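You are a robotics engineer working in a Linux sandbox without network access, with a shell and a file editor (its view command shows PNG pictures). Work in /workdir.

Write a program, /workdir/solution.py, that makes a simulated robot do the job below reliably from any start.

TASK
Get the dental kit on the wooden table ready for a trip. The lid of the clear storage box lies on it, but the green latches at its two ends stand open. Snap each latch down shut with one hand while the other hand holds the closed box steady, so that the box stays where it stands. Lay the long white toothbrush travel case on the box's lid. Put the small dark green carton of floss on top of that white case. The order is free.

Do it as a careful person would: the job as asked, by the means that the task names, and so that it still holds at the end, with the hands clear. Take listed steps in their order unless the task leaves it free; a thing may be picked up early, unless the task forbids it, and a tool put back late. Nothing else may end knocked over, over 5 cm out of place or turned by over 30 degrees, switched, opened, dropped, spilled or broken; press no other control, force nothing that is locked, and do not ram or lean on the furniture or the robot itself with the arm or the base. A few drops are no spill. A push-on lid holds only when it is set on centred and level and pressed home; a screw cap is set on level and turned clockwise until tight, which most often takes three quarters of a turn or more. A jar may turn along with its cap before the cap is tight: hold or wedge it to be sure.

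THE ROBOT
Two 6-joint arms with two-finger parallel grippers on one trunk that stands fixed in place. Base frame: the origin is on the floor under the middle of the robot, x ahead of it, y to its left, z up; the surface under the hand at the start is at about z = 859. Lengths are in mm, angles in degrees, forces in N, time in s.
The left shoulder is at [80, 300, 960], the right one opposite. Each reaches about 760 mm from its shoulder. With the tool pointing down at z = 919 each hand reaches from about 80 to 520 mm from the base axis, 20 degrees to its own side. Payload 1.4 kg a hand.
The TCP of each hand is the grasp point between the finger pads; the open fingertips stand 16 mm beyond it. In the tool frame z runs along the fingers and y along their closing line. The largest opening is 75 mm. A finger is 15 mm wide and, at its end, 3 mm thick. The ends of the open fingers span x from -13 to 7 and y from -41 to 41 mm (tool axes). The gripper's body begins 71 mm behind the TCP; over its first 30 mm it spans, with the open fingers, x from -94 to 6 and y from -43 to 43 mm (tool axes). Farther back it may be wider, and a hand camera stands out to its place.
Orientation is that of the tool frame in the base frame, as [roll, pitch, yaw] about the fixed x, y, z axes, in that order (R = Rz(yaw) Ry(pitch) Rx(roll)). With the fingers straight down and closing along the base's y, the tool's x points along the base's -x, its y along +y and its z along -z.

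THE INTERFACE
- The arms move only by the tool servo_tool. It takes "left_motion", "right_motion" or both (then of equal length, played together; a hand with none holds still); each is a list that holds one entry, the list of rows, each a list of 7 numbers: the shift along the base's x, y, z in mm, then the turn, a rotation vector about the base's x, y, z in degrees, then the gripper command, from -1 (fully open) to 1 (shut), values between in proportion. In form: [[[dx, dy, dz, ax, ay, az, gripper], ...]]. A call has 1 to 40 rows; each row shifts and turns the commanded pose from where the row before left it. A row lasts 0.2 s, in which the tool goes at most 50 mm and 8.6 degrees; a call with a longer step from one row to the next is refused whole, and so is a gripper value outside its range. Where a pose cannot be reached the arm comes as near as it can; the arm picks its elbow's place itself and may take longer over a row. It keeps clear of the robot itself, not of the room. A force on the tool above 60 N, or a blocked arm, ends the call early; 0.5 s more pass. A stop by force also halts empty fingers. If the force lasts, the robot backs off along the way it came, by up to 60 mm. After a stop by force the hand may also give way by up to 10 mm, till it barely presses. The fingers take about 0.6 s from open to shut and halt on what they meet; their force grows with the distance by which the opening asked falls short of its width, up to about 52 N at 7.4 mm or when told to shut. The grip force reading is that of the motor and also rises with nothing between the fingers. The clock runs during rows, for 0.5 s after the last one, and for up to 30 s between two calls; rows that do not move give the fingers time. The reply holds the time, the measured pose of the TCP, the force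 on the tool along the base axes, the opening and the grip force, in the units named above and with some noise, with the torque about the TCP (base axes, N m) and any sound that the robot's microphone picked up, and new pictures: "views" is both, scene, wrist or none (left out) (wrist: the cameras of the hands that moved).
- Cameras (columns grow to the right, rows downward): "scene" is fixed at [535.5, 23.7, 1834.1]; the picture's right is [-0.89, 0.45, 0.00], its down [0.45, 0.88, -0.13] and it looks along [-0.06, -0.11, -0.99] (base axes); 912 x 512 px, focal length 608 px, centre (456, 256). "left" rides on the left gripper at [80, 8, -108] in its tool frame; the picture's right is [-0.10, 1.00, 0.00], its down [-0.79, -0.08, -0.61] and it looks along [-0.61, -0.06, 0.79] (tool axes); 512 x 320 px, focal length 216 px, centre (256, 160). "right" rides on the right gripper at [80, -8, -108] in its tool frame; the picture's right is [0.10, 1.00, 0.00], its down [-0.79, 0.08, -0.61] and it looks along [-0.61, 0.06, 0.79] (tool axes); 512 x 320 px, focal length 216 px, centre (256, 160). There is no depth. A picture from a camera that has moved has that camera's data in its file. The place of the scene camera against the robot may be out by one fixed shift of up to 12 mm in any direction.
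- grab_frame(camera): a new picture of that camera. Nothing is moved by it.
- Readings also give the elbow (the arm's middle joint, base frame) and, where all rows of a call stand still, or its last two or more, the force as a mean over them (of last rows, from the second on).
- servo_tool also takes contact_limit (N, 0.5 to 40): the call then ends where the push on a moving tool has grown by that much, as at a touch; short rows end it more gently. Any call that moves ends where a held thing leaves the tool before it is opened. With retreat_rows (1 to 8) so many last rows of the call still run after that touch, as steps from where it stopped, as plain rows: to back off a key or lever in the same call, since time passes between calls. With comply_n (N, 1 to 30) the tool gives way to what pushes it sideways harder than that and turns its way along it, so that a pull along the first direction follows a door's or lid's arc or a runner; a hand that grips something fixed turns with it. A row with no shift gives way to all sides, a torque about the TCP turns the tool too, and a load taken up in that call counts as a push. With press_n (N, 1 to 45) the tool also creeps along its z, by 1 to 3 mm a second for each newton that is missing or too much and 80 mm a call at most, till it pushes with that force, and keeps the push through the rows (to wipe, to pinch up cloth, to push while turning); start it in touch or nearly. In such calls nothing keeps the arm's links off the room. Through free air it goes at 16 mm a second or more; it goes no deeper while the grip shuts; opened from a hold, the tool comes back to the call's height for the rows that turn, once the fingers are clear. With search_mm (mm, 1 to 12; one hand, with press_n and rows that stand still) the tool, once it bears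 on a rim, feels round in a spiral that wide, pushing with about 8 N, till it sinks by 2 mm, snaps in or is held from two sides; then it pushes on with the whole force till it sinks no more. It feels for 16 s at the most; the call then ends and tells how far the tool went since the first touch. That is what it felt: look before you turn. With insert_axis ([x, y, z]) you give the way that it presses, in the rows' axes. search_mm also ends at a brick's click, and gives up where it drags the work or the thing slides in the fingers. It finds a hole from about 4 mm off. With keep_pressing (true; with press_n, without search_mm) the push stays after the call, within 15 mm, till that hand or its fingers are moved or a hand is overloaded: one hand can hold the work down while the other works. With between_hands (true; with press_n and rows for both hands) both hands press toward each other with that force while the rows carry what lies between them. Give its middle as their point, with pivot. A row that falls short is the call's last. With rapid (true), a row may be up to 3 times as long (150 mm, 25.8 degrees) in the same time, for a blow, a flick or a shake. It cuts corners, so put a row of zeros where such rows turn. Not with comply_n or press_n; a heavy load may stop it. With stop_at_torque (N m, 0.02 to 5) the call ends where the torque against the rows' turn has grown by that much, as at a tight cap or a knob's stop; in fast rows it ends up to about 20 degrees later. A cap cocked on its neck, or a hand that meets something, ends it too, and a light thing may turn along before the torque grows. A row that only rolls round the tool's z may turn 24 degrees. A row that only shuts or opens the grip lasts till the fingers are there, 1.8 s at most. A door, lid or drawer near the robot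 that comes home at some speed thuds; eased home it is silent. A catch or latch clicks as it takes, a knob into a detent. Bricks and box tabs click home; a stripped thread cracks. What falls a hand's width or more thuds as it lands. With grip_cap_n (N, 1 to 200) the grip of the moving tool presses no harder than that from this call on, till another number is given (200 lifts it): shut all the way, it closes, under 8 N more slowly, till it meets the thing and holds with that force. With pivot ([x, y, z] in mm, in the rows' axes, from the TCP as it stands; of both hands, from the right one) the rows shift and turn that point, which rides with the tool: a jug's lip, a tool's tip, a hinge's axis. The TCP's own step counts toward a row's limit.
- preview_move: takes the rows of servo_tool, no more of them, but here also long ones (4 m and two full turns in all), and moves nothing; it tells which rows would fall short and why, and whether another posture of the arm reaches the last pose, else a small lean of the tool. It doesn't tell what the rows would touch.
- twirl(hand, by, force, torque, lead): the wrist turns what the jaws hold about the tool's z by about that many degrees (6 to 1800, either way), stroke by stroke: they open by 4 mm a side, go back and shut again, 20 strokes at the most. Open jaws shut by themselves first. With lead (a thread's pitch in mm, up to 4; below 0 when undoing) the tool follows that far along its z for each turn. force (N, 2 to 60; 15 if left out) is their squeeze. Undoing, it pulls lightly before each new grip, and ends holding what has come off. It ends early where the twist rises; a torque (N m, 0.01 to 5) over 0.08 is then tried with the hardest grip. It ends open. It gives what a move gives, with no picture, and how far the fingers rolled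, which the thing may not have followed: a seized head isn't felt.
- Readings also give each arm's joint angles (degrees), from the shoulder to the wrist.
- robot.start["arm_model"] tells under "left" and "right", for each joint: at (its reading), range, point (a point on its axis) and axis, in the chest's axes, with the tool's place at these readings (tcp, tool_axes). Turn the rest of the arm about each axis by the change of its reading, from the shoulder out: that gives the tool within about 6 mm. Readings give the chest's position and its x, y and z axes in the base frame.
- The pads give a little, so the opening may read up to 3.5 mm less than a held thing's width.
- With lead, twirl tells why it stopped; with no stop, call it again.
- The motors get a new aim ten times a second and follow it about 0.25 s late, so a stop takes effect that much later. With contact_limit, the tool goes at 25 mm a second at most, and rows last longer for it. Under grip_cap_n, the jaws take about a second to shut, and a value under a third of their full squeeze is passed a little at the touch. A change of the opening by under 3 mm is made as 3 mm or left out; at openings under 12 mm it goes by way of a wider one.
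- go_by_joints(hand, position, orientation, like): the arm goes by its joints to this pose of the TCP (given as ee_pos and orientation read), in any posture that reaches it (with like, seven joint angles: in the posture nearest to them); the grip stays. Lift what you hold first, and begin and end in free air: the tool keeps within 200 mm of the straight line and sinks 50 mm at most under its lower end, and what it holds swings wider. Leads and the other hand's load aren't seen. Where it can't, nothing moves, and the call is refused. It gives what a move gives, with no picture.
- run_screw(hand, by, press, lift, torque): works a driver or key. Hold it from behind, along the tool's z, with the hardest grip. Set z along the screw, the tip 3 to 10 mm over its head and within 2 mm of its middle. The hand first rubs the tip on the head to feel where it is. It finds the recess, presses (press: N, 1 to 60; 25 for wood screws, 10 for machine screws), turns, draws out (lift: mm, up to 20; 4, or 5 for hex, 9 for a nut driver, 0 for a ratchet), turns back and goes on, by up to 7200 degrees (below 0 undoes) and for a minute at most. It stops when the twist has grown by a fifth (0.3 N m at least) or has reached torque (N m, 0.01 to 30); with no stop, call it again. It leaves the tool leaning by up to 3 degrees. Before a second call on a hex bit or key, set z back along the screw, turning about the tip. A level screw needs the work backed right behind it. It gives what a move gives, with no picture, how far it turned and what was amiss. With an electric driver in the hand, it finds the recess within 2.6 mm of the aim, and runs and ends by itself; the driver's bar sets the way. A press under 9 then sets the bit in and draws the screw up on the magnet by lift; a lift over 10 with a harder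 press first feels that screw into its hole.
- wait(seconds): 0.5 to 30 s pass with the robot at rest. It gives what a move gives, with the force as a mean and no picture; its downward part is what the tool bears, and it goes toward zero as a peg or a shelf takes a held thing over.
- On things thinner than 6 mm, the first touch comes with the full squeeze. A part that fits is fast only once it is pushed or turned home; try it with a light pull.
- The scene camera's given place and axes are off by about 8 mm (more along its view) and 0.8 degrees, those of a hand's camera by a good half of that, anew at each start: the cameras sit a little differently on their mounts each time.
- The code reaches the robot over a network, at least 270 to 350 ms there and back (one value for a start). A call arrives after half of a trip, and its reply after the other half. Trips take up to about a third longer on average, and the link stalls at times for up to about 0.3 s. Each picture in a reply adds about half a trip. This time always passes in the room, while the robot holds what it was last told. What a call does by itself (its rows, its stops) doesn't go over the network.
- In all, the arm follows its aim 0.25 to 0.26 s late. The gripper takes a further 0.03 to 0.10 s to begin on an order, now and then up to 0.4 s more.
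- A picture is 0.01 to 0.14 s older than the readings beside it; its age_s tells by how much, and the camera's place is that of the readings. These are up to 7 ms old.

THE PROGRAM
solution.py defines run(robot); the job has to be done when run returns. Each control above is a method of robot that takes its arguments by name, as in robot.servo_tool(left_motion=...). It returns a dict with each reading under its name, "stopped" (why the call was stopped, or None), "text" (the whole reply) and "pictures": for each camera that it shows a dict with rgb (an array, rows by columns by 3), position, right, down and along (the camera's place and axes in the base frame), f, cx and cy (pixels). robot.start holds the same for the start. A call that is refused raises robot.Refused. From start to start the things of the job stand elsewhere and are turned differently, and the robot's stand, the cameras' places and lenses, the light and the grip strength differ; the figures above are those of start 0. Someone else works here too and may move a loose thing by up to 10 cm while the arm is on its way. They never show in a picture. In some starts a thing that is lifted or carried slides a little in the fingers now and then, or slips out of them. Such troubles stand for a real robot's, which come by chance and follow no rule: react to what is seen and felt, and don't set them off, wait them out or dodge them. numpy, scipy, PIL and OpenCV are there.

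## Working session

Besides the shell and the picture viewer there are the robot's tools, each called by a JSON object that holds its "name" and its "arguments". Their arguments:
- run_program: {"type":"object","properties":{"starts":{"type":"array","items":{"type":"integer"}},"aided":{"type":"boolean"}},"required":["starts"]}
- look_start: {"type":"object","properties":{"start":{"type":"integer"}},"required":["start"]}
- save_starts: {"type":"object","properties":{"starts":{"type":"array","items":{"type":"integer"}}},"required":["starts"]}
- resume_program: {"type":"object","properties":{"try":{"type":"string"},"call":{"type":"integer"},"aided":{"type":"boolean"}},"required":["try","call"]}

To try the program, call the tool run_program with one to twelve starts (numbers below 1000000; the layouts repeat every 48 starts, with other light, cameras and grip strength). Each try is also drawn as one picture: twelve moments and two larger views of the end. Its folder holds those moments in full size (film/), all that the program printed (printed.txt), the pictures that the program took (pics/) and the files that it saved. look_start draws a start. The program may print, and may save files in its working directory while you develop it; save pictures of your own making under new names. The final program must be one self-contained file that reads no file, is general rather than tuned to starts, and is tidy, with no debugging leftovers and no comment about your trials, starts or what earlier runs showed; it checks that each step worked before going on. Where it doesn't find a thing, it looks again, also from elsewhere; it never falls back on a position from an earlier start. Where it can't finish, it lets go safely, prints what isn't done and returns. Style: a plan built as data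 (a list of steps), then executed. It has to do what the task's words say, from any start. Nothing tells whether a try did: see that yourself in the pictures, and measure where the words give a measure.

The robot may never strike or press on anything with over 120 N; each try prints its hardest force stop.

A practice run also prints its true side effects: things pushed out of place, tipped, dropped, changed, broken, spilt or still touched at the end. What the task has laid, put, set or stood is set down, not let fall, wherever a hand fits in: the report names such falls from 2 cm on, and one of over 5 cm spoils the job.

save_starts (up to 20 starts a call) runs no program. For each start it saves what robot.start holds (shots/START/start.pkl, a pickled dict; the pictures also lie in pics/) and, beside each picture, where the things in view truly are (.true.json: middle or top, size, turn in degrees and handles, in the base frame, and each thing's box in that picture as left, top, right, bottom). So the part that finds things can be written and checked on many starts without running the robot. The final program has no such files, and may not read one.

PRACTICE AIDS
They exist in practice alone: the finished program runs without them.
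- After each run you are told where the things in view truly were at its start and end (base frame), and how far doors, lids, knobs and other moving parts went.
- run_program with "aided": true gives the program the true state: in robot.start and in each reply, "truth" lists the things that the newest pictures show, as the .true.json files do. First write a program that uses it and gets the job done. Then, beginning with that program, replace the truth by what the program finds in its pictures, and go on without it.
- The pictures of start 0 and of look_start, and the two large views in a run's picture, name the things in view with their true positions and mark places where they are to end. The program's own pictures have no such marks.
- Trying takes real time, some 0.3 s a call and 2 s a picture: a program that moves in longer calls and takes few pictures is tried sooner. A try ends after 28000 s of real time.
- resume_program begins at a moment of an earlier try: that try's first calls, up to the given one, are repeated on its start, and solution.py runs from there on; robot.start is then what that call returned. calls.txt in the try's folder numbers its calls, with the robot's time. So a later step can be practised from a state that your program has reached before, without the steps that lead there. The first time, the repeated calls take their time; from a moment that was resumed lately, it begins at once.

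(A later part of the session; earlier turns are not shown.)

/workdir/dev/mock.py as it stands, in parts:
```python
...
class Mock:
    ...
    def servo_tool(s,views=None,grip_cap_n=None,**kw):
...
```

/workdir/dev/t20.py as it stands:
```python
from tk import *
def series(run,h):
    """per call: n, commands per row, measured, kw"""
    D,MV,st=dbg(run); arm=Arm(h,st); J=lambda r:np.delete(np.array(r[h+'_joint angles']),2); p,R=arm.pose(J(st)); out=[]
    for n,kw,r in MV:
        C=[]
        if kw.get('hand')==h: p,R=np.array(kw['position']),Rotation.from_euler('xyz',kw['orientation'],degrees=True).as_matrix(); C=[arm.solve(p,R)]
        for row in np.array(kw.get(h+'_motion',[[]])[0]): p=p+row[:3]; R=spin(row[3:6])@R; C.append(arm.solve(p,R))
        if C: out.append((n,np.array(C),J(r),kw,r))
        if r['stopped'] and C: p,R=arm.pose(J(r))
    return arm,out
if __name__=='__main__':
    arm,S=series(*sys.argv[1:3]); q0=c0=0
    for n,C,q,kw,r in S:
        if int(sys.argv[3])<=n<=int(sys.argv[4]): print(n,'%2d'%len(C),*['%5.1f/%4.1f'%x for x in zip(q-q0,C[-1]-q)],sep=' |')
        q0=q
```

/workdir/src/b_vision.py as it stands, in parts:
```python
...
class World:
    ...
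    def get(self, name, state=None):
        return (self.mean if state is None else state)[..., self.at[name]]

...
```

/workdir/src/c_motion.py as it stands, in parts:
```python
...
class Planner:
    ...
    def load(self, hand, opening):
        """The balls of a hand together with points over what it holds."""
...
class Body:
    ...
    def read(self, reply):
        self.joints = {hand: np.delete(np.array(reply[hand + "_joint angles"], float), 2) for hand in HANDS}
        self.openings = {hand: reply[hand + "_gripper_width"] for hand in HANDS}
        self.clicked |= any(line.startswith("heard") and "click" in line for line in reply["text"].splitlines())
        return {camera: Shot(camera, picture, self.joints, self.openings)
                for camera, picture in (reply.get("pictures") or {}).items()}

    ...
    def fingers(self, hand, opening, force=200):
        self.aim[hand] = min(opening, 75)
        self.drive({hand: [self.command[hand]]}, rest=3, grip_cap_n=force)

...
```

```bash
cd /workdir/runs && grep -l crack */log.txt; cd ../dev; cat > t60.py <<'E'
import pickle,sys,glob,numpy as np
sys.path.insert(0,'/workdir')
np.set_printoptions(suppress=True,precision=1,linewidth=200)
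for f in sorted(glob.glob('../runs/0[34]*/dbg.pkl')):
    try: D,MV,S=pickle.load(open(f,'rb'))
    except Exception as e: continue
    for i,(n,kw,r) in enumerate(MV):
        if kw.get('grip_cap_n',200)<10:
            h='left' if 'left_motion' in kw else 'right'
            rows=kw[h+'_motion'][0]
            if rows[0][6]<0.99: continue
            p=MV[i-1][2]
            tr=D[-1]['truth'].get('mint floss pack',{})
            print(f.split('/')[2],n,h,kw['grip_cap_n'],'open',p[h+'_gripper_width'],'->',r[h+'_gripper_width'],'F',r[h+'_grasp_force'],'next',MV[i+1][2][h+'_gripper_width'],MV[i+1][2][h+'_grasp_force'],'dt %.1f'%(r['t']-p['t']),'size',tr.get('size'),'CRACK' if 'crack' in r['text'] else '', np.array(r[h+'_ee_pos'])-p[h+'_ee_pos'])
E
python3 t60.py
```

```text
022_start73/log.txt
040_start120/log.txt
040_start80/log.txt
032_start57 191 left 4 open 70.7 -> 45.1 F 5.8 next 45.1 6.1 dt 4.0 size [46.0, 30.0, 20.0]  [-0.1 -0.1 -3.2]
032_start73 88 left 4 open 70.8 -> 44.7 F 4.5 next 44.7 4.1 dt 3.6 size [46.0, 30.0, 19.0]  [0. 0. 0.]
032_start75 142 left 4 open 70.2 -> 44.8 F 6.1 next 44.8 6.6 dt 3.6 size [45.0, 30.0, 20.0]  [ 1.4 -0.4  0. ]
032_start76 152 left 4 open 69.4 -> 43.5 F 5.9 next 43.5 6.2 dt 3.7 size [44.0, 29.0, 19.0]  [-0.4  0.1 -0.2]
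033_start57 108 left 4 open 69.6 -> 45.1 F 5.8 next 45.1 5.8 dt 3.8 size [46.0, 30.0, 20.0]  [-0.4 -0.5 -2.4]
033_start59 90 left 4 open 68.9 -> 42.6 F 5.1 next 42.6 4.9 dt 3.8 size [43.0, 28.0, 20.0]  [-0.4  0.  -0.2]
033_start61 85 left 4 open 69.8 -> 44.2 F 7.3 next 44.2 7.7 dt 3.5 size [45.0, 30.0, 19.0]  [-1.7  0.1 -1.5]
033_start75 97 left 4 open 53.9 -> 28.7 F 7.0 next 28.7 6.2 dt 3.8 size [45.0, 30.0, 20.0]  [ 0.9 -0.3  1. ]
033_start76 113 left 4 open 69.4 -> 43.5 F 6.0 next 43.5 5.7 dt 3.8 size [44.0, 29.0, 19.0]  [ 2.6 -1.   1.5]
034_start100 89 left 4 open 54.0 -> 27.7 F 3.7 next 27.7 3.7 dt 3.6 size [44.0, 29.0, 19.0]  [-0.2  0.1 -0.1]
034_start101 94 left 4 open 54.7 -> 28.6 F 3.7 next 28.6 3.9 dt 4.0 size [44.0, 29.0, 19.0]  [-1.3 -0.6 -0.9]
034_start102 90 left 4 open 67.9 -> 43.7 F 4.3 next 43.7 4.5 dt 3.5 size [43.0, 28.0, 19.0]  [-0.4  0.8  0.8]
034_start103 94 left 4 open 68.9 -> 43.4 F 7.9 next 43.4 7.3 dt 4.1 size [44.0, 29.0, 20.0]  [-0.1 -1.  -1.3]
034_start104 92 left 4 open 53.8 -> 27.3 F 7.9 next 27.3 7.6 dt 3.7 size [43.0, 28.0, 19.0]  [-1.   0.8 -4.1]
034_start105 91 left 4 open 70.2 -> 47.7 F 6.9 next 47.7 6.6 dt 3.4 size [46.0, 30.0, 20.0]  [ 0.1 -0.7 -0.7]
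034_start106 86 left 4 open 54.3 -> 27.2 F 4.7 next 27.2 5.4 dt 3.7 size [44.0, 29.0, 20.0]  [ 0.1 -0.2 -0.9]
034_start107 113 left 4 open 68.1 -> 42.4 F 6.8 next 42.4 6.6 dt 3.5 size [43.0, 28.0, 20.0]  [ 2.9 -1.1  1.7]
034_start96 97 left 4 open 69.9 -> 44.8 F 6.0 next 44.8 6.2 dt 3.8 size [45.0, 30.0, 19.0]  [ 0.5 -0.1  0.6]
034_start97 87 left 4 open 70.1 -> 44.4 F 7.9 next 44.4 8.0 dt 3.8 size [45.0, 30.0, 19.0]  [ 0.3 -0.1  1.6]
034_start98 91 left 4 open 53.9 -> 29.4 F 6.9 next 29.4 6.5 dt 3.8 size [46.0, 30.0, 19.0]  [-1.2  0.2 -0.6]
034_start99 90 left 4 open 53.4 -> 28.3 F 5.6 next 28.3 5.7 dt 3.8 size [44.0, 29.0, 19.0]  [3.1 0.2 1.1]
039_start102 93 left 4 open 54.1 -> 27.6 F 7.6 next 27.6 7.7 dt 3.8 size [43.0, 28.0, 19.0]  [ 0.7 -0.6  0.5]
039_start105 105 left 4 open 70.8 -> 47.7 F 5.8 next 47.7 5.3 dt 3.8 size [46.0, 30.0, 20.0]  [ 0.7 -0.3 -2.6]
039_start108 89 left 4 open 54.2 -> 28.2 F 5.7 next 28.2 6.0 dt 4.1 size [44.0, 29.0, 20.0]  [ 0.6 -0.8  1.7]
039_start109 89 left 4 open 70.2 -> 44.8 F 6.1 next 25.6 0.1 dt 3.9 size [45.0, 30.0, 19.0]  [ 3.  -1.   0.8]
039_start109 105 left 4 open 69.6 -> 44.8 F 6.6 next 44.8 6.8 dt 3.6 size [45.0, 30.0, 19.0]  [ 1.9 -0.3  0.8]
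039_start110 117 left 4 open 69.9 -> 44.0 F 5.4 next 44.0 6.3 dt 3.6 size [45.0, 29.0, 19.0]  [ 0.2 -1.   0. ]
039_start111 86 left 4 open 53.9 -> 26.9 F 5.3 next 26.9 5.3 dt 3.7 size [44.0, 29.0, 19.0]  [ 0.  -0.3  0. ]
039_start112 91 left 4 open 68.9 -> 42.1 F 6.8 next 42.1 7.5 dt 3.8 size [43.0, 28.0, 19.0]  [ 1.4 -0.1 -0.1]
039_start113 111 left 4 open 54.5 -> 28.8 F 7.3 next 28.8 7.4 dt 3.8 size [45.0, 29.0, 20.0]  [-0.2  0.3 -0.1]
039_start114 115 left 4 open 54.1 -> 28.1 F 6.1 next 28.1 6.3 dt 3.9 size [44.0, 29.0, 19.0]  [0.1 0.  0.1]
039_start116 96 left 4 open 67.9 -> 42.0 F 6.8 next 42.0 6.9 dt 4.0 size [43.0, 28.0, 19.0]  [0.8 0.2 0.8]
039_start57 106 left 4 open 70.0 -> 45.1 F 7.3 next 45.1 7.0 dt 3.8 size [46.0, 30.0, 20.0]  [0.  0.  0.2]
039_start99 91 left 4 open 68.8 -> 43.2 F 8.0 next 43.2 7.7 dt 3.5 size [44.0, 29.0, 19.0]  [-2.   0.2 -3.6]
040_start117 91 left 4 open 54.0 -> 28.1 F 4.7 next 28.1 4.4 dt 3.8 size [44.0, 29.0, 19.0]  [ 2.   0.5 -0.5]
040_start118 87 left 4 open 54.9 -> 28.3 F 8.6 next 28.3 9.3 dt 3.8 size [44.0, 29.0, 19.0]  [ 1.6 -0.1  1.5]
040_start119 93 left 4 open 54.1 -> 28.1 F 4.6 next 28.1 5.1 dt 3.7 size [44.0, 29.0, 19.0]  [-1.6 -1.3  0.3]
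040_start120 99 left 4 open 54.2 -> 26.0 F 4.2 next 26.0 4.2 dt 4.8 size [45.0, 29.0, 19.0] CRACK [ 1.7 -1.   2.9]
040_start121 91 left 4 open 70.8 -> 45.1 F 6.8 next 45.1 6.4 dt 3.8 size [46.0, 30.0, 19.0]  [ 0.2 -0.3  1.9]
040_start122 110 left 4 open 69.7 -> 43.7 F 5.0 next 43.7 4.4 dt 3.5 size [44.0, 29.0, 20.0]  [ 2.7 -0.2  1.6]
040_start123 98 left 4 open 70.1 -> 45.0 F 7.3 next 29.1 0.2 dt 4.0 size [45.0, 30.0, 20.0]  [-0.8  0.5 -2.6]
040_start123 115 left 4 open 70.7 -> 45.0 F 7.7 next 45.0 6.8 dt 3.6 size [45.0, 30.0, 20.0]  [0.9 0.2 0. ]
040_start80 88 left 4 open 70.0 -> 38.0 F 5.8 next 38.5 6.1 dt 4.2 size [44.0, 29.0, 20.0] CRACK [-0.6  0.6 -2.6]
040_start81 91 left 4 open 53.4 -> 28.2 F 5.6 next 28.2 6.4 dt 3.7 size [44.0, 29.0, 19.0]  [ 2.  -0.4  2.5]
040_start82 94 left 4 open 69.0 -> 43.5 F 7.3 next 43.5 7.3 dt 3.7 size [44.0, 29.0, 19.0]  [ 1.2 -0.4  0.7]
040_start83 94 left 4 open 54.3 -> 29.0 F 6.9 next 29.0 7.0 dt 3.9 size [45.0, 29.0, 19.0]  [ 0.   0.3 -0.1]
```

```bash
cd /workdir/dev && cat show.py x4.py; ls ../runs/040_start80/pics | tail -30
```

```text
from tk import *
# show.py cols scale redo|after|before run/k,k,k ...
cols,k,mode=int(sys.argv[1]),float(sys.argv[2]),sys.argv[3]; tiles=[]
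for a in sys.argv[4:]:
    r,ks=a.split('/')
    for i in map(int,ks.split(',')):
        w,sh,rgb,d=recall(r,i,'after' if mode=='after' else 'before')
        if mode=='redo':
            f0=w.fit; o=[]
            def fit(n,s,*a):
                f=f0(n,s,*a)
                if f: o.append('%s%s%.0f/%.0f/%.0f'%(n[:2],' ' if f.good() else '!',f.share*100,f.cover*100,f.surprise))
                return f
            w.fit=fit; w.observe(sh,*d['args']) if d['kind']=='observe' else w.find(d['args'][0],sh); print(r,i,*o)
        kk=k*1.5 if sh.camera=='scene' else k
        im=cv2.resize(rgb,None,fx=kk,fy=kk,interpolation=cv2.INTER_CUBIC) if mode=='raw' else dots(w,sh,draw(w,sh,rgb,kk),('box','case','floss'),kk)
        if sh.camera=='scene':
            c=(w.project(w.block('box')[0][None] if 'box' in w.things else np.array([[520,0,860.]]),sh)[0][0]*kk).astype(int); W,H=int(512*k),int(320*k)
            x=np.clip(c[0]-W//2,0,im.shape[1]-W); y=np.clip(c[1]-H//2,0,im.shape[0]-H); im=im[y:y+H,x:x+W]
        tiles.append(label(im,f'{r}/{i} {sh.camera}'))
sheet(tiles,cols)
"""x4.py RUN CALL BODYFILE: solution.py with the Job rebuilt at that moment, then the body"""
from t20 import *
import textwrap
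run,call,body=sys.argv[1:]; call=int(call); D,MV,st=dbg(run)
S={h:[s for s in series(run,h)[1] if s[0]<=call][-1] for h in HANDS}
cmd={h:S[h][1][-1].tolist() for h in HANDS}; aim={h:(1-S[h][3][h+'_motion'][0][-1][6])*37.5 for h in HANDS}
w=recall(run,max(i for i,d in enumerate(D) if d['shot'][1]['call']<=call),'after')[0]
blob=pickle.dumps(({k:st[k] for k in('arm_model','chest position')},cmd,aim,w.mean,w.covariance,w.at,w.mounts,{k:vars(t) for k,t in w.things.items()}))
src=''.join(open(f).read() for f in sorted(glob.glob('/workdir/src/[a-d]_*.py')))
open('/workdir/solution.py','w').write(src+'''
import pickle
def _init(b,robot):
    w=b.world=World.__new__(World); st,cmd,b.aim,w.mean,w.covariance,w.at,w.mounts,th=pickle.loads(%r)
    b.robot,b.clicked=robot,False; w.arms=b.arms={h:Arm(h,st) for h in HANDS}; w.things={k:Thing(**v) for k,v in th.items()}
    b.read(dict(robot.start,pictures={})); b.adrift=set(); b.command={h:np.array(q) for h,q in cmd.items()}; b.lead={h:np.zeros(6) for h in HANDS}
Body.__init__=_init
def run(robot):
    np.set_printoptions(suppress=True,precision=1,linewidth=200)
    job=Job(robot); b,w,P=job.body,job.world,job.planner
    R=[robot.start]; rd=b.read; b.read=lambda r:(R.__setitem__(0,r),rd(r))[1]
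    def tip(h,j=None,f=0): o,M=b.arms[h].pose(b.joints[h] if j is None else j); return o+M@fingertip(f)
    S=lambda v:','.join('%%.0f'%%x for x in v); F=lambda h:-np.array(R[0].get(h+'_mean force',R[0][h+'_force']))
    def true(n='clear storage box'):
        b.shoot('scene'); t=R[0]['truth']; t=t.get('things',t) if isinstance(t,dict) else t; return np.array([[*x['centre'],x['yaw']] for x in t if x['name']==n][0])
'''%blob+textwrap.indent(open(body).read(),'    '))
082_right.json
082_right.png
087_right.json
087_right.png
091_scene.json
091_scene.png
093_right.json
093_right.png
098_right.json
098_right.png
104_scene.json
104_scene.png
107_left.json
107_left.png
110_left.json
110_left.png
112_left.json
112_left.png
116_scene.json
116_scene.png
118_left.json
118_left.png
121_left.json
121_left.png
127_scene.json
127_scene.png
128_scene.json
128_scene.png
129_scene.json
129_scene.png
```

```bash
cd /workdir/dev && python3 show.py 2 1.5 after 040:80/27,29 040:120/29,31 040:115/28,29
```

```text
(no output)
```

View /workdir/dev/z.png

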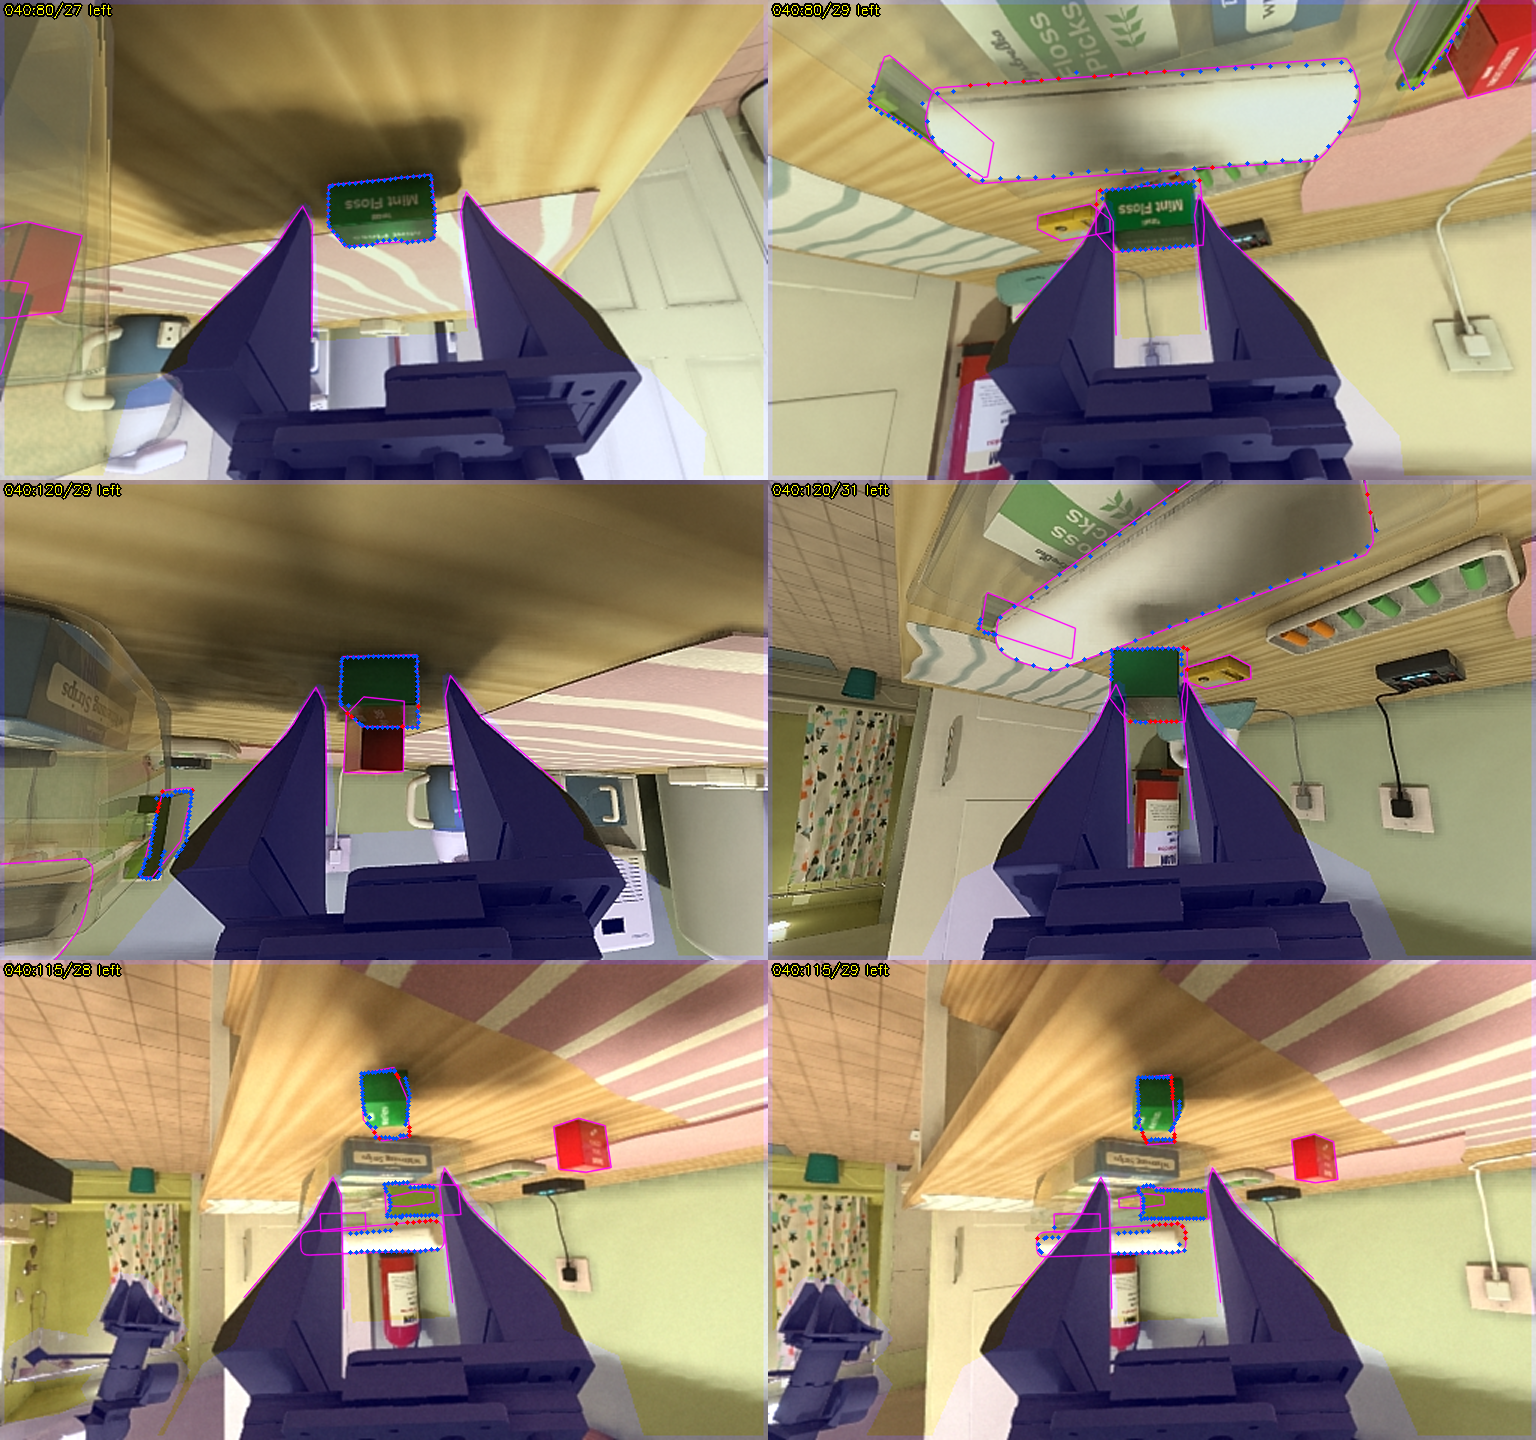

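```bash
cd /workdir/dev && cat > e1.txt <<'E'
h='left'; o=b.aim[h]
def go(w,c):
    t=R[0]['t']; b.fingers(h,w,c); cr='crack' in R[0]['text']
    print('ask %.1f cap %s -> %.1f F %.1f dt %.1f %s'%(w,c,b.openings[h],R[0][h+'_grasp_force'],R[0]['t']-t,'CRACK' if cr else '')); return cr
for k in range(6):
    if go(0,4): break
    b.fingers(h,o,4)
print(R[0]['text'])
E
python3 x4.py 040:80 87 e1.txt; sed -n 85,90p ../runs/040_start80/calls.txt | cut -c1-300
```

```text
85 211.3 s servo_tool
86 213.8 s servo_tool
87 214.9 s servo_tool
88 219.1 s servo_tool
89 220.7 s servo_tool
90 221.8 s servo_tool
```

{"name": "resume_program", "arguments": {"try": "040_start80", "call": 87, "aided": true}}

```text
start 80: the program ran to its end; ended at 219 s after 1 calls; force stops 0; side effects: green pack broken; green pack is still touched; picture: runs/041_start80/film.png
truly, at the start (base frame, mm): clear storage box middle [553.0, 77.0, 900.0], turned 164.0 degrees; clear box front latch middle [597.0, 212.0, 947.0], turned to 90.0 degrees (shut 0.0, open 90.0); clear box back latch middle [518.0, -60.0, 947.0], turned to 90.0 degrees (shut 0.0, open 90.0); toothbrush travel case middle [573.0, -218.0, 881.0], turned -132.0 degrees; clear box lid middle [553.0, 77.0, 941.0], turned 164.0 degrees; mint floss pack middle [508.0, 306.0, 875.0], turned -16.0 degrees; whitening strips box middle [558.0, 148.0, 884.0], turned 164.0 degrees; guest towel middle [608.0, -476.0, 866.0], its own corners [[362.0, -302.0, 866.0], [337.0, -592.0, 868.0], [836.0, -641.0, 866.0], [862.0, -350.0, 867.0]], 100% lying open; floss picks box middle [542.0, 39.0, 884.0], turned 164.0 degrees; throat lozenges pack middle [700.0, 258.0, 887.0], turned 176.0 degrees; toothbrush middle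 [579.0, 57.0, 908.0], turned 164.0 degrees; battery tester button middle [760.0, -199.0, 885.0], slid to -0.0 (shut 0.0, open 2.0); cotton scarf middle [679.0, 571.0, 865.0], its own corners [[443.0, 842.0, 866.0], [415.0, 346.0, 867.0], [913.0, 305.0, 866.0], [941.0, 801.0, 866.0]], 100% lying open; battery tester middle [778.0, -188.0, 876.0], turned -102.0 degrees; rechargeable battery middle [774.0, 121.0, 876.0], turned -98.0 degrees; rechargeable battery middle [772.0, 90.0, 876.0], turned -94.0 degrees
truly, at the end (base frame, mm): clear storage box middle [553.0, 76.0, 900.0], turned 164.0 degrees; clear box front latch middle [595.0, 203.0, 928.0], turned to -0.0 degrees (shut 0.0, open 90.0); clear box back latch middle [521.0, -53.0, 928.0], turned to -0.0 degrees (shut 0.0, open 90.0); toothbrush travel case middle [557.0, 68.0, 962.0], turned -29.0 degrees; clear box lid middle [553.0, 76.0, 941.0], turned 164.0 degrees; mint floss pack middle [508.0, 306.0, 875.0], turned -16.0 degrees; whitening strips box middle [558.0, 148.0, 884.0], turned 164.0 degrees; throat lozenges pack middle [700.0, 258.0, 887.0], turned 176.0 degrees; toothbrush middle [578.0, 57.0, 908.0], turned 164.0 degrees; floss picks box middle [542.0, 38.0, 884.0], turned 164.0 degrees; rechargeable battery middle [774.0, 121.0, 876.0], turned -98.0 degrees; cotton scarf middle [679.0, 571.0, 865.0], its own corners [[443.0, 842.0, 866.0], [415.0, 346.0, 867.0], [913.0, 305.0, 866.0], [941.0, 801.0, 866.0]], 100% lying open; rechargeable battery middle [772.0, 90.0, 876.0], turned -94.0 degrees; rechargeable battery middle [769.0, 59.0, 876.0], turned -90.0 degrees; battery dish middle [768.0, 43.0, 874.0], turned -94.0 degrees; rechargeable battery middle [767.0, 28.0, 876.0], turned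 -98.0 degrees
truly, parts that move: clear box front latch turns from 0 (shut) to 90 (open) degrees: 90 at the start, -0 to 90 on the way, -0 at the end; clear box back latch turns from 0 (shut) to 90 (open) degrees: 90 at the start, -0 to 90 on the way, -0 at the end; battery tester button slides from 0 (shut) to 2 (open) mm: -0 at the start, -0 to -0 on the way, -0 at the end
ask 0.0 cap 4 -> 41.2 F 5.0 dt 4.1 CRACK
t: 219.0
left_ee_pos: [504.9, 298.3, 886.4]
left_orientation: [-178.1, 33.5, -109.1]
left_force: [-1.9, -0.5, 1.6]
left_mean force: [-0.62, -0.02, 0.61]
left_torque: [0.0, -0.03, 0.03]
left_gripper_width: 41.2
left_grasp_force: 5.0
left_joint angles: [7.0, 33.7, 0.0, 83.2, 53.0, 122.2, 74.5]
left_elbow: [225.0, 279.9, 1179.9]
right_ee_pos: [258.7, -401.7, 1030.1]
right_orientation: [-179.7, 17.6, 153.5]
right_force: [2.0, -0.5, 1.3]
right_mean force: [1.74, -0.09, 1.28]
right_torque: [0.03, 0.02, 0.04]
right_gripper_width: 70.6
right_grasp_force: 0.0
right_joint angles: [-26.9, -16.0, 0.0, 106.3, 72.2, 90.2, -0.4]
right_elbow: [13.1, -276.2, 1214.1]
left joints allow a turn about the tool's z of: [200.0, -40.0]
chest position: [-0.0, -0.0, 960.0]
chest axes: [[1.0, 0.0, 0.0], [0.0, 1.0, 0.0], [0.0, 0.0, 1.0]]
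heard: crack
```

```bash
cd /workdir/dev && cat > e1.txt <<'E'
h='left'; o=b.aim[h]
def go(w,c):
    t=R[0]['t']; b.fingers(h,w,c); cr='crack' in R[0]['text']
    print('ask %.1f cap %s -> %.1f F %.1f dt %.1f %s'%(w,c,b.openings[h],R[0][h+'_grasp_force'],R[0]['t']-t,'CRACK' if cr else '')); return cr
W=o-26
for d in np.arange(-1.5,8,0.4):
    b.fingers(h,W+7,200)
    if go(W-d,200): break
E
python3 x4.py 040:80 87 e1.txt
```

```text
(no output)
```

{"name": "resume_program", "arguments": {"try": "040_start80", "call": 87}}

```text
start 80: the program ran to its end; ended at 281 s after 36 calls; force stops 0; side effects: green pack broken; green pack is still touched; picture: runs/042_start80/film.png
truly, at the start (base frame, mm): clear storage box middle [553.0, 77.0, 900.0], turned 164.0 degrees; clear box front latch middle [597.0, 212.0, 947.0], turned to 90.0 degrees (shut 0.0, open 90.0); clear box back latch middle [518.0, -60.0, 947.0], turned to 90.0 degrees (shut 0.0, open 90.0); toothbrush travel case middle [573.0, -218.0, 881.0], turned -132.0 degrees; clear box lid middle [553.0, 77.0, 941.0], turned 164.0 degrees; mint floss pack middle [508.0, 306.0, 875.0], turned -16.0 degrees; whitening strips box middle [558.0, 148.0, 884.0], turned 164.0 degrees; guest towel middle [608.0, -476.0, 866.0], its own corners [[362.0, -302.0, 866.0], [337.0, -592.0, 868.0], [836.0, -641.0, 866.0], [862.0, -350.0, 867.0]], 100% lying open; floss picks box middle [542.0, 39.0, 884.0], turned 164.0 degrees; throat lozenges pack middle [700.0, 258.0, 887.0], turned 176.0 degrees; toothbrush middle [579.0, 57.0, 908.0], turned 164.0 degrees; battery tester button middle [760.0, -199.0, 885.0], slid to -0.0 (shut 0.0, open 2.0); cotton scarf middle [679.0, 571.0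, 865.0], its own corners [[443.0, 842.0, 866.0], [415.0, 346.0, 867.0], [913.0, 305.0, 866.0], [941.0, 801.0, 866.0]], 100% lying open; battery tester middle [778.0, -188.0, 876.0], turned -102.0 degrees; rechargeable battery middle [774.0, 121.0, 876.0], turned -98.0 degrees; rechargeable battery middle [772.0, 90.0, 876.0], turned -94.0 degrees
truly, at the end (base frame, mm): clear storage box middle [553.0, 76.0, 900.0], turned 164.0 degrees; clear box front latch middle [595.0, 203.0, 928.0], turned to -0.0 degrees (shut 0.0, open 90.0); clear box back latch middle [521.0, -53.0, 928.0], turned to -0.0 degrees (shut 0.0, open 90.0); toothbrush travel case middle [557.0, 68.0, 962.0], turned -29.0 degrees; clear box lid middle [553.0, 76.0, 941.0], turned 164.0 degrees; mint floss pack middle [507.0, 306.0, 875.0], turned -17.0 degrees; whitening strips box middle [558.0, 148.0, 884.0], turned 164.0 degrees; throat lozenges pack middle [700.0, 258.0, 887.0], turned 176.0 degrees; toothbrush middle [578.0, 57.0, 908.0], turned 164.0 degrees; floss picks box middle [542.0, 38.0, 884.0], turned 164.0 degrees; rechargeable battery middle [774.0, 121.0, 876.0], turned -98.0 degrees; cotton scarf middle [679.0, 571.0, 865.0], its own corners [[443.0, 842.0, 866.0], [415.0, 346.0, 867.0], [913.0, 305.0, 866.0], [941.0, 801.0, 866.0]], 100% lying open; rechargeable battery middle [772.0, 90.0, 876.0], turned -94.0 degrees; rechargeable battery middle [769.0, 59.0, 876.0], turned -90.0 degrees; battery dish middle [768.0, 43.0, 874.0], turned -94.0 degrees; rechargeable battery middle [767.0, 28.0, 876.0], turned -98.0 degrees
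truly, parts that move: clear box front latch turns from 0 (shut) to 90 (open) degrees: 90 at the start, -0 to 90 on the way, -0 at the end; clear box back latch turns from 0 (shut) to 90 (open) degrees: 90 at the start, -0 to 90 on the way, -0 at the end; battery tester button slides from 0 (shut) to 2 (open) mm: -0 at the start, -0 to -0 on the way, -0 at the end
ask 45.4 cap 200 -> 45.8 F 0.0 dt 1.8 
ask 45.0 cap 200 -> 45.0 F 0.9 dt 1.8 
ask 44.6 cap 200 -> 45.0 F 0.2 dt 1.7 
ask 44.2 cap 200 -> 44.4 F 2.1 dt 1.8 
ask 43.8 cap 200 -> 44.2 F 4.0 dt 1.8 
ask 43.4 cap 200 -> 44.0 F 5.0 dt 1.9 
ask 43.0 cap 200 -> 43.9 F 5.2 dt 1.9 
ask 42.6 cap 200 -> 43.0 F 10.1 dt 2.0 
ask 42.2 cap 200 -> 43.2 F 7.5 dt 1.6 
ask 41.8 cap 200 -> 42.5 F 10.3 dt 2.1 
ask 41.4 cap 200 -> 42.8 F 7.7 dt 1.8 
ask 41.0 cap 200 -> 42.5 F 9.3 dt 1.8 
ask 40.6 cap 200 -> 42.2 F 10.5 dt 1.9 
ask 40.2 cap 200 -> 42.0 F 10.4 dt 1.9 
ask 39.8 cap 200 -> 41.8 F 10.2 dt 1.8 
ask 39.4 cap 200 -> 40.9 F 12.5 dt 1.6 
ask 39.0 cap 200 -> 40.8 F 11.6 dt 1.9 
ask 38.6 cap 200 -> 40.0 F 13.3 dt 1.8 CRACK
```

```bash
cd /workdir/dev && cat > e1.txt <<'E'
h='left'; o=b.aim[h]
def go(w,c):
    t=R[0]['t']; b.fingers(h,w,c); cr='crack' in R[0]['text']
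    print('%.1f/%s>%.1f F%.1f dt%.1f %s'%(w,c,b.openings[h],R[0][h+'_grasp_force'],R[0]['t']-t,'CRACK' if cr else ''),end='; '); return cr
W=o-26
for d in (1,2,2,3,3,4,4):
    if go(W-d,4): return
    if go(0,4): return
    b.fingers(h,o,4); print()
for c in (1,1,2,2,2,3,3,3,4,4,4,4,4,4):
    if go(0,c): return
    b.fingers(h,o,4)
E
python3 x4.py 040:80 87 e1.txt
```

```text
(no output)
```

{"name": "resume_program", "arguments": {"try": "040_start80", "call": 87}}

```text
start 80: the program crashed; ended at 218 s after 1 calls; force stops 0; side effects: green pack is still touched; picture: runs/043_start80/film.png
truly, at the start (base frame, mm): clear storage box middle [553.0, 77.0, 900.0], turned 164.0 degrees; clear box front latch middle [597.0, 212.0, 947.0], turned to 90.0 degrees (shut 0.0, open 90.0); clear box back latch middle [518.0, -60.0, 947.0], turned to 90.0 degrees (shut 0.0, open 90.0); toothbrush travel case middle [573.0, -218.0, 881.0], turned -132.0 degrees; clear box lid middle [553.0, 77.0, 941.0], turned 164.0 degrees; mint floss pack middle [508.0, 306.0, 875.0], turned -16.0 degrees; whitening strips box middle [558.0, 148.0, 884.0], turned 164.0 degrees; guest towel middle [608.0, -476.0, 866.0], its own corners [[362.0, -302.0, 866.0], [337.0, -592.0, 868.0], [836.0, -641.0, 866.0], [862.0, -350.0, 867.0]], 100% lying open; floss picks box middle [542.0, 39.0, 884.0], turned 164.0 degrees; throat lozenges pack middle [700.0, 258.0, 887.0], turned 176.0 degrees; toothbrush middle [579.0, 57.0, 908.0], turned 164.0 degrees; battery tester button middle [760.0, -199.0, 885.0], slid to -0.0 (shut 0.0, open 2.0); cotton scarf middle [679.0, 571.0, 865.0], its own corners [[443.0, 842.0, 866.0], [415.0, 346.0, 867.0], [913.0, 305.0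, 866.0], [941.0, 801.0, 866.0]], 100% lying open; battery tester middle [778.0, -188.0, 876.0], turned -102.0 degrees; rechargeable battery middle [774.0, 121.0, 876.0], turned -98.0 degrees; rechargeable battery middle [772.0, 90.0, 876.0], turned -94.0 degrees
truly, at the end (base frame, mm): clear storage box middle [553.0, 76.0, 900.0], turned 164.0 degrees; clear box front latch middle [595.0, 203.0, 928.0], turned to -0.0 degrees (shut 0.0, open 90.0); clear box back latch middle [521.0, -53.0, 928.0], turned to -0.0 degrees (shut 0.0, open 90.0); toothbrush travel case middle [557.0, 68.0, 962.0], turned -29.0 degrees; clear box lid middle [553.0, 76.0, 941.0], turned 164.0 degrees; mint floss pack middle [508.0, 306.0, 875.0], turned -16.0 degrees; whitening strips box middle [558.0, 148.0, 884.0], turned 164.0 degrees; throat lozenges pack middle [700.0, 258.0, 887.0], turned 176.0 degrees; toothbrush middle [578.0, 57.0, 908.0], turned 164.0 degrees; floss picks box middle [542.0, 38.0, 884.0], turned 164.0 degrees; rechargeable battery middle [774.0, 121.0, 876.0], turned -98.0 degrees; cotton scarf middle [679.0, 571.0, 865.0], its own corners [[443.0, 842.0, 866.0], [415.0, 346.0, 867.0], [913.0, 305.0, 866.0], [941.0, 801.0, 866.0]], 100% lying open; rechargeable battery middle [772.0, 90.0, 876.0], turned -94.0 degrees; rechargeable battery middle [769.0, 59.0, 876.0], turned -90.0 degrees; battery dish middle [768.0, 43.0, 874.0], turned -94.0 degrees; rechargeable battery middle [767.0, 28.0, 876.0], turned -98.0 degrees
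truly, parts that move: clear box front latch turns from 0 (shut) to 90 (open) degrees: 90 at the start, -0 to 90 on the way, -0 at the end; clear box back latch turns from 0 (shut) to 90 (open) degrees: 90 at the start, -0 to 90 on the way, -0 at the end; battery tester button slides from 0 (shut) to 2 (open) mm: -0 at the start, -0 to -0 on the way, -0 at the end
Traceback (most recent call last):
  File "solution.py", line 1420, in run
    if go(W-d,4): return
       ~~^^^^^^^
  File "solution.py", line 1416, in go
    t=R[0]['t']; b.fingers(h,w,c); cr='crack' in R[0]['text']
                 ~~~~~~~~~^^^^^^^
  File "solution.py", line 1037, in fingers
    self.drive({hand: [self.command[hand]]}, rest=3, grip_cap_n=force)
    ~~~~~~~~~~^^^^^^^^^^^^^^^^^^^^^^^^^^^^^^^^^^^^^^^^^^^^^^^^^^^^^^^^
  File "solution.py", line 1010, in drive
    raise Trouble(f"a move ended early ({reply['stopped'] or 'out of reach'})")
<run_path>.Trouble: a move ended early (stopped in row 4 (left hand): the held thing left the tool; the commanded pose is now the measured one)
```

```bash
cd /workdir/dev && cat > e1.txt <<'E'
h='left'; o=b.aim[h]
def raw(w,c,n=4):
    r=robot.servo_tool(left_motion=[[[0]*6+[1-w/37.5]]*n],grip_cap_n=c); b.read(r); return r
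def go(w,c):
    t=R[0]['t']; r=raw(w,c); cr='crack' in r['text']
    print('%.1f/%s>%.1f F%.1f dt%.1f%s%s'%(w,c,b.openings[h],r[h+'_grasp_force'],r['t']-t,' CRACK' if cr else '',' STOP' if r['stopped'] else ''),end='; '); return cr
W=o-26
for d in (1,1,2,2,3,3,4,4):
    if go(W-d,4): return
    if go(0,4): return
    raw(o,4); print()
for c in (1,1,2,2,2,3,3,3,4,4,4,4,4,4):
    if go(0,c): return
    raw(o,4)
E
python3 x4.py 040:80 87 e1.txt
```

```text
(no output)
```

{"name": "resume_program", "arguments": {"try": "040_start80", "call": 87}}

```text
start 80: the program ran to its end; ended at 220 s after 2 calls; force stops 0; side effects: green pack broken; green pack is still touched; picture: runs/044_start80/film.png
truly, at the start (base frame, mm): clear storage box middle [553.0, 77.0, 900.0], turned 164.0 degrees; clear box front latch middle [597.0, 212.0, 947.0], turned to 90.0 degrees (shut 0.0, open 90.0); clear box back latch middle [518.0, -60.0, 947.0], turned to 90.0 degrees (shut 0.0, open 90.0); toothbrush travel case middle [573.0, -218.0, 881.0], turned -132.0 degrees; clear box lid middle [553.0, 77.0, 941.0], turned 164.0 degrees; mint floss pack middle [508.0, 306.0, 875.0], turned -16.0 degrees; whitening strips box middle [558.0, 148.0, 884.0], turned 164.0 degrees; guest towel middle [608.0, -476.0, 866.0], its own corners [[362.0, -302.0, 866.0], [337.0, -592.0, 868.0], [836.0, -641.0, 866.0], [862.0, -350.0, 867.0]], 100% lying open; floss picks box middle [542.0, 39.0, 884.0], turned 164.0 degrees; throat lozenges pack middle [700.0, 258.0, 887.0], turned 176.0 degrees; toothbrush middle [579.0, 57.0, 908.0], turned 164.0 degrees; battery tester button middle [760.0, -199.0, 885.0], slid to -0.0 (shut 0.0, open 2.0); cotton scarf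 middle [679.0, 571.0, 865.0], its own corners [[443.0, 842.0, 866.0], [415.0, 346.0, 867.0], [913.0, 305.0, 866.0], [941.0, 801.0, 866.0]], 100% lying open; battery tester middle [778.0, -188.0, 876.0], turned -102.0 degrees; rechargeable battery middle [774.0, 121.0, 876.0], turned -98.0 degrees; rechargeable battery middle [772.0, 90.0, 876.0], turned -94.0 degrees
truly, at the end (base frame, mm): clear storage box middle [553.0, 76.0, 900.0], turned 164.0 degrees; clear box front latch middle [595.0, 203.0, 928.0], turned to -0.0 degrees (shut 0.0, open 90.0); clear box back latch middle [521.0, -53.0, 928.0], turned to -0.0 degrees (shut 0.0, open 90.0); toothbrush travel case middle [557.0, 68.0, 962.0], turned -29.0 degrees; clear box lid middle [553.0, 76.0, 941.0], turned 164.0 degrees; mint floss pack middle [508.0, 307.0, 875.0], turned -21.0 degrees; whitening strips box middle [558.0, 148.0, 884.0], turned 164.0 degrees; throat lozenges pack middle [700.0, 258.0, 887.0], turned 176.0 degrees; toothbrush middle [578.0, 57.0, 908.0], turned 164.0 degrees; floss picks box middle [542.0, 38.0, 884.0], turned 164.0 degrees; rechargeable battery middle [774.0, 121.0, 876.0], turned -98.0 degrees; cotton scarf middle [679.0, 571.0, 865.0], its own corners [[443.0, 842.0, 866.0], [415.0, 346.0, 867.0], [913.0, 305.0, 866.0], [941.0, 801.0, 866.0]], 100% lying open; rechargeable battery middle [772.0, 90.0, 876.0], turned -94.0 degrees; rechargeable battery middle [769.0, 59.0, 876.0], turned -90.0 degrees; battery dish middle [768.0, 43.0, 874.0], turned -94.0 degrees; rechargeable battery middle [767.0, 28.0, 876.0], turned -98.0 degrees
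truly, parts that move: clear box front latch turns from 0 (shut) to 90 (open) degrees: 90 at the start, -0 to 90 on the way, -0 at the end; clear box back latch turns from 0 (shut) to 90 (open) degrees: 90 at the start, -0 to 90 on the way, -0 at the end; battery tester button slides from 0 (shut) to 2 (open) mm: -0 at the start, -0 to -0 on the way, -0 at the end
42.9/4>42.8 F1.3 dt3.3 STOP; 0.0/4>39.2 F9.1 dt1.6 CRACK;
```

```bash
cd /workdir/dev && cat > e1.txt <<'E'
h='left'; o=b.aim[h]
def raw(w,c,n=4):
    r=robot.servo_tool(left_motion=[[[0]*6+[1-w/37.5]]*n],grip_cap_n=c); b.read(r); return r
def go(w,c):
    t=R[0]['t']; r=raw(w,c); cr='crack' in r['text']
    print('%.1f/%s>%.1f F%.1f%s%s'%(w,c,b.openings[h],r[h+'_grasp_force'],' CRACK' if cr else '',' STOP' if r['stopped'] else ''),end='; '); return cr
W=o-26
for w in (W+15,W+10,W+5): go(w,4)
print()
for d in np.arange(-1.2,8,0.6):
    go(W+5,200)
    if go(W-d,200): break
    raw(W+5,200); go(W-0.5,200); print()
E
python3 x4.py 040:120 98 e1.txt
```

```text
(no output)
```

{"name": "resume_program", "arguments": {"try": "040_start120", "call": 98}}

```text
start 120: the program ran to its end; ended at 284 s after 17 calls; force stops 0; side effects: green pack broken; picture: runs/045_start120/film.png
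truly, at the start (base frame, mm): clear storage box middle [515.0, -81.0, 890.0], turned 178.0 degrees; clear box front latch middle [526.0, 60.0, 937.0], turned to 90.0 degrees (shut 0.0, open 90.0); clear box back latch middle [515.0, -223.0, 937.0], turned to 90.0 degrees (shut 0.0, open 90.0); toothbrush travel case middle [579.0, -279.0, 872.0], turned 106.0 degrees; clear box lid middle [515.0, -81.0, 931.0], turned 178.0 degrees; mint floss pack middle [473.0, 134.0, 865.0], turned -150.0 degrees; throat lozenges pack middle [538.0, 152.0, 875.0], turned -174.0 degrees; floss picks box middle [514.0, -121.0, 874.0], turned 178.0 degrees; toothbrush middle [545.0, -94.0, 898.0], turned 178.0 degrees; cotton scarf middle [612.0, 471.0, 856.0], its own corners [[334.0, 699.0, 856.0], [389.0, 206.0, 858.0], [887.0, 248.0, 856.0], [832.0, 741.0, 856.0]], 100% lying open; whitening strips box middle [503.0, -10.0, 874.0], turned 178.0 degrees; guest towel middle [715.0, -573.0, 856.0], its own corners [[444.0, -442.0, 856.0], [466.0, -732.0, 859.0], [967.0, -697.0, 856.0], [945.0, -406.0, 857.0]], 100% lying open; battery tester button middle [819.0, -274.0, 875.0], slid to -0.0 (shut 0.0, open 2.0); battery tester middle [835.0, -260.0, 866.0], turned -92.0 degrees; rechargeable battery middle [795.0, -111.0, 866.0], turned -80.0 degrees
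truly, at the end (base frame, mm): clear storage box middle [516.0, -80.0, 890.0], turned 177.0 degrees; clear box front latch middle [527.0, 53.0, 919.0], turned to -0.0 degrees (shut 0.0, open 90.0); clear box back latch middle [515.0, -213.0, 919.0], turned to -0.0 degrees (shut 0.0, open 90.0); toothbrush travel case middle [512.0, -72.0, 953.0], turned 174.0 degrees; clear box lid middle [516.0, -80.0, 931.0], turned 177.0 degrees; mint floss pack middle [477.0, 130.0, 865.0], turned -152.0 degrees; throat lozenges pack middle [538.0, 152.0, 875.0], turned -174.0 degrees; whitening strips box middle [504.0, -9.0, 874.0], turned 177.0 degrees; toothbrush middle [546.0, -93.0, 898.0], turned 177.0 degrees; floss picks box middle [515.0, -120.0, 874.0], turned 177.0 degrees; rechargeable battery middle [780.0, 43.0, 866.0], turned -88.0 degrees; rechargeable battery middle [783.0, 12.0, 866.0], turned -84.0 degrees; rechargeable battery middle [786.0, -19.0, 866.0], turned -80.0 degrees; battery dish middle [787.0, -35.0, 864.0], turned -84.0 degrees; rechargeable battery middle [789.0, -50.0, 866.0], turned -88.0 degrees; cotton scarf middle [612.0, 471.0, 856.0], its own corners [[334.0, 699.0, 856.0], [389.0, 206.0, 858.0], [887.0, 248.0, 856.0], [832.0, 741.0, 856.0]], 100% lying open
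truly, parts that move: clear box front latch turns from 0 (shut) to 90 (open) degrees: 90 at the start, -0 to 90 on the way, -0 at the end; clear box back latch turns from 0 (shut) to 90 (open) degrees: 90 at the start, -0 to 90 on the way, -0 at the end; battery tester button slides from 0 (shut) to 2 (open) mm: -0 at the start, -0 to -0 on the way, -0 at the end
43.5/4>42.2 F0.0; 38.5/4>38.2 F0.1; 33.5/4>32.1 F0.2; 
33.5/200>32.1 F0.1; 29.7/200>29.6 F3.2; 28.0/200>29.2 F8.2; 
33.5/200>33.2 F0.2; 29.1/200>29.6 F4.0; 28.0/200>29.2 F8.0; 
33.5/200>33.2 F0.0; 28.5/200>29.2 F7.2; 28.0/200>29.4 F6.8; 
33.5/200>33.4 F0.1; 27.9/200>27.7 F0.0 CRACK STOP;
```

```bash
cd /workdir/dev && cat > e1.txt <<'E'
h='left'; o=b.aim[h]
def raw(w,c,n=4):
    r=robot.servo_tool(left_motion=[[[0]*6+[1-w/37.5]]*n],grip_cap_n=c); b.read(r); return r
def go(w,c):
    t=R[0]['t']; r=raw(w,c); cr='crack' in r['text']
    print('%.1f F%.1f t%.1f%s%s'%(b.openings[h],r[h+'_grasp_force'],r['t']-t,' CRACK' if cr else '',' STOP' if r['stopped'] else ''),end='; '); return cr
W=o-26
for c,n in ((1,14),(2,14),(3,10),(4,14)):
    print('\ncap',c)
    for k in range(n):
        if go(0,c): return
        raw(o-(k*0.7)%3,200)
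E
python3 x4.py 040:120 98 e1.txt
```

```text
(no output)
```

{"name": "resume_program", "arguments": {"try": "040_start120", "call": 98}}

```text
start 120: the program ran to its end; ended at 289 s after 13 calls; force stops 0; side effects: green pack broken; green pack is still touched; picture: runs/046_start120/film.png
truly, at the start (base frame, mm): clear storage box middle [515.0, -81.0, 890.0], turned 178.0 degrees; clear box front latch middle [526.0, 60.0, 937.0], turned to 90.0 degrees (shut 0.0, open 90.0); clear box back latch middle [515.0, -223.0, 937.0], turned to 90.0 degrees (shut 0.0, open 90.0); toothbrush travel case middle [579.0, -279.0, 872.0], turned 106.0 degrees; clear box lid middle [515.0, -81.0, 931.0], turned 178.0 degrees; mint floss pack middle [473.0, 134.0, 865.0], turned -150.0 degrees; throat lozenges pack middle [538.0, 152.0, 875.0], turned -174.0 degrees; floss picks box middle [514.0, -121.0, 874.0], turned 178.0 degrees; toothbrush middle [545.0, -94.0, 898.0], turned 178.0 degrees; cotton scarf middle [612.0, 471.0, 856.0], its own corners [[334.0, 699.0, 856.0], [389.0, 206.0, 858.0], [887.0, 248.0, 856.0], [832.0, 741.0, 856.0]], 100% lying open; whitening strips box middle [503.0, -10.0, 874.0], turned 178.0 degrees; guest towel middle [715.0, -573.0, 856.0], its own corners [[444.0, -442.0, 856.0], [466.0, -732.0, 859.0], [967.0, -697.0, 856.0], [945.0, -406.0, 857.0]], 100% lying open; battery tester button middle [819.0, -274.0, 875.0], slid to -0.0 (shut 0.0, open 2.0); battery tester middle [835.0, -260.0, 866.0], turned -92.0 degrees; rechargeable battery middle [795.0, -111.0, 866.0], turned -80.0 degrees
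truly, at the end (base frame, mm): clear storage box middle [516.0, -80.0, 890.0], turned 177.0 degrees; clear box front latch middle [527.0, 53.0, 919.0], turned to -0.0 degrees (shut 0.0, open 90.0); clear box back latch middle [515.0, -213.0, 919.0], turned to -0.0 degrees (shut 0.0, open 90.0); toothbrush travel case middle [512.0, -72.0, 953.0], turned 174.0 degrees; clear box lid middle [516.0, -80.0, 931.0], turned 177.0 degrees; mint floss pack middle [475.0, 133.0, 865.0], turned -151.0 degrees; throat lozenges pack middle [538.0, 152.0, 875.0], turned -174.0 degrees; whitening strips box middle [504.0, -9.0, 874.0], turned 177.0 degrees; toothbrush middle [546.0, -93.0, 898.0], turned 177.0 degrees; floss picks box middle [515.0, -120.0, 874.0], turned 177.0 degrees; rechargeable battery middle [780.0, 43.0, 866.0], turned -88.0 degrees; rechargeable battery middle [783.0, 12.0, 866.0], turned -84.0 degrees; rechargeable battery middle [786.0, -19.0, 866.0], turned -80.0 degrees; battery dish middle [787.0, -35.0, 864.0], turned -84.0 degrees; rechargeable battery middle [789.0, -50.0, 866.0], turned -88.0 degrees; cotton scarf middle [612.0, 471.0, 856.0], its own corners [[334.0, 699.0, 856.0], [389.0, 206.0, 858.0], [887.0, 248.0, 856.0], [832.0, 741.0, 856.0]], 100% lying open
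truly, parts that move: clear box front latch turns from 0 (shut) to 90 (open) degrees: 90 at the start, -0 to 90 on the way, -0 at the end; clear box back latch turns from 0 (shut) to 90 (open) degrees: 90 at the start, -0 to 90 on the way, -0 at the end; battery tester button slides from 0 (shut) to 2 (open) mm: -0 at the start, -0 to -0 on the way, -0 at the end

cap 1
30.4 F0.9 t3.3; 29.6 F2.8 t3.4; 29.8 F1.6 t3.2; 29.4 F3.3 t3.3; 29.2 F4.9 t3.2; 30.2 F0.5 t2.8; 26.2 F3.6 t3.8 CRACK;
```

```bash
cd /workdir && cat > solution.py <<'E'
import numpy as np
def run(robot):
    s=[1]
    def raw(w,n=1,move=True,**k):
        s[0]*=-1
        return robot.servo_tool(left_motion=[[[0,0,0.3*s[0]*move,0,0,0,1-w/37.5]]*n],**k)
    f=lambda r:'%.1f/%.0f'%(r['left_gripper_width'],r['left_grasp_force'])
    for name,step,k in (('plain5.5',5.5,{}),('cap200 5.5',5.5,dict(grip_cap_n=200)),('plain3.2',3.2,{}),('plain2',2,{}),('plain1',1,{}),('plain20',20,{})):
        out=[]
        for i in range(40 if step>3 else 10):
            raw(60,1,False,**k); a=raw(30+step,2,False,**k); r=raw(30,**k); r2=raw(30,2,False)
            out.append('%.1f>%s>%.1f'%(a['left_gripper_width'],f(r),r2['left_gripper_width']))
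        print(name,' '.join(out))
E
```

```text
(no output)
```

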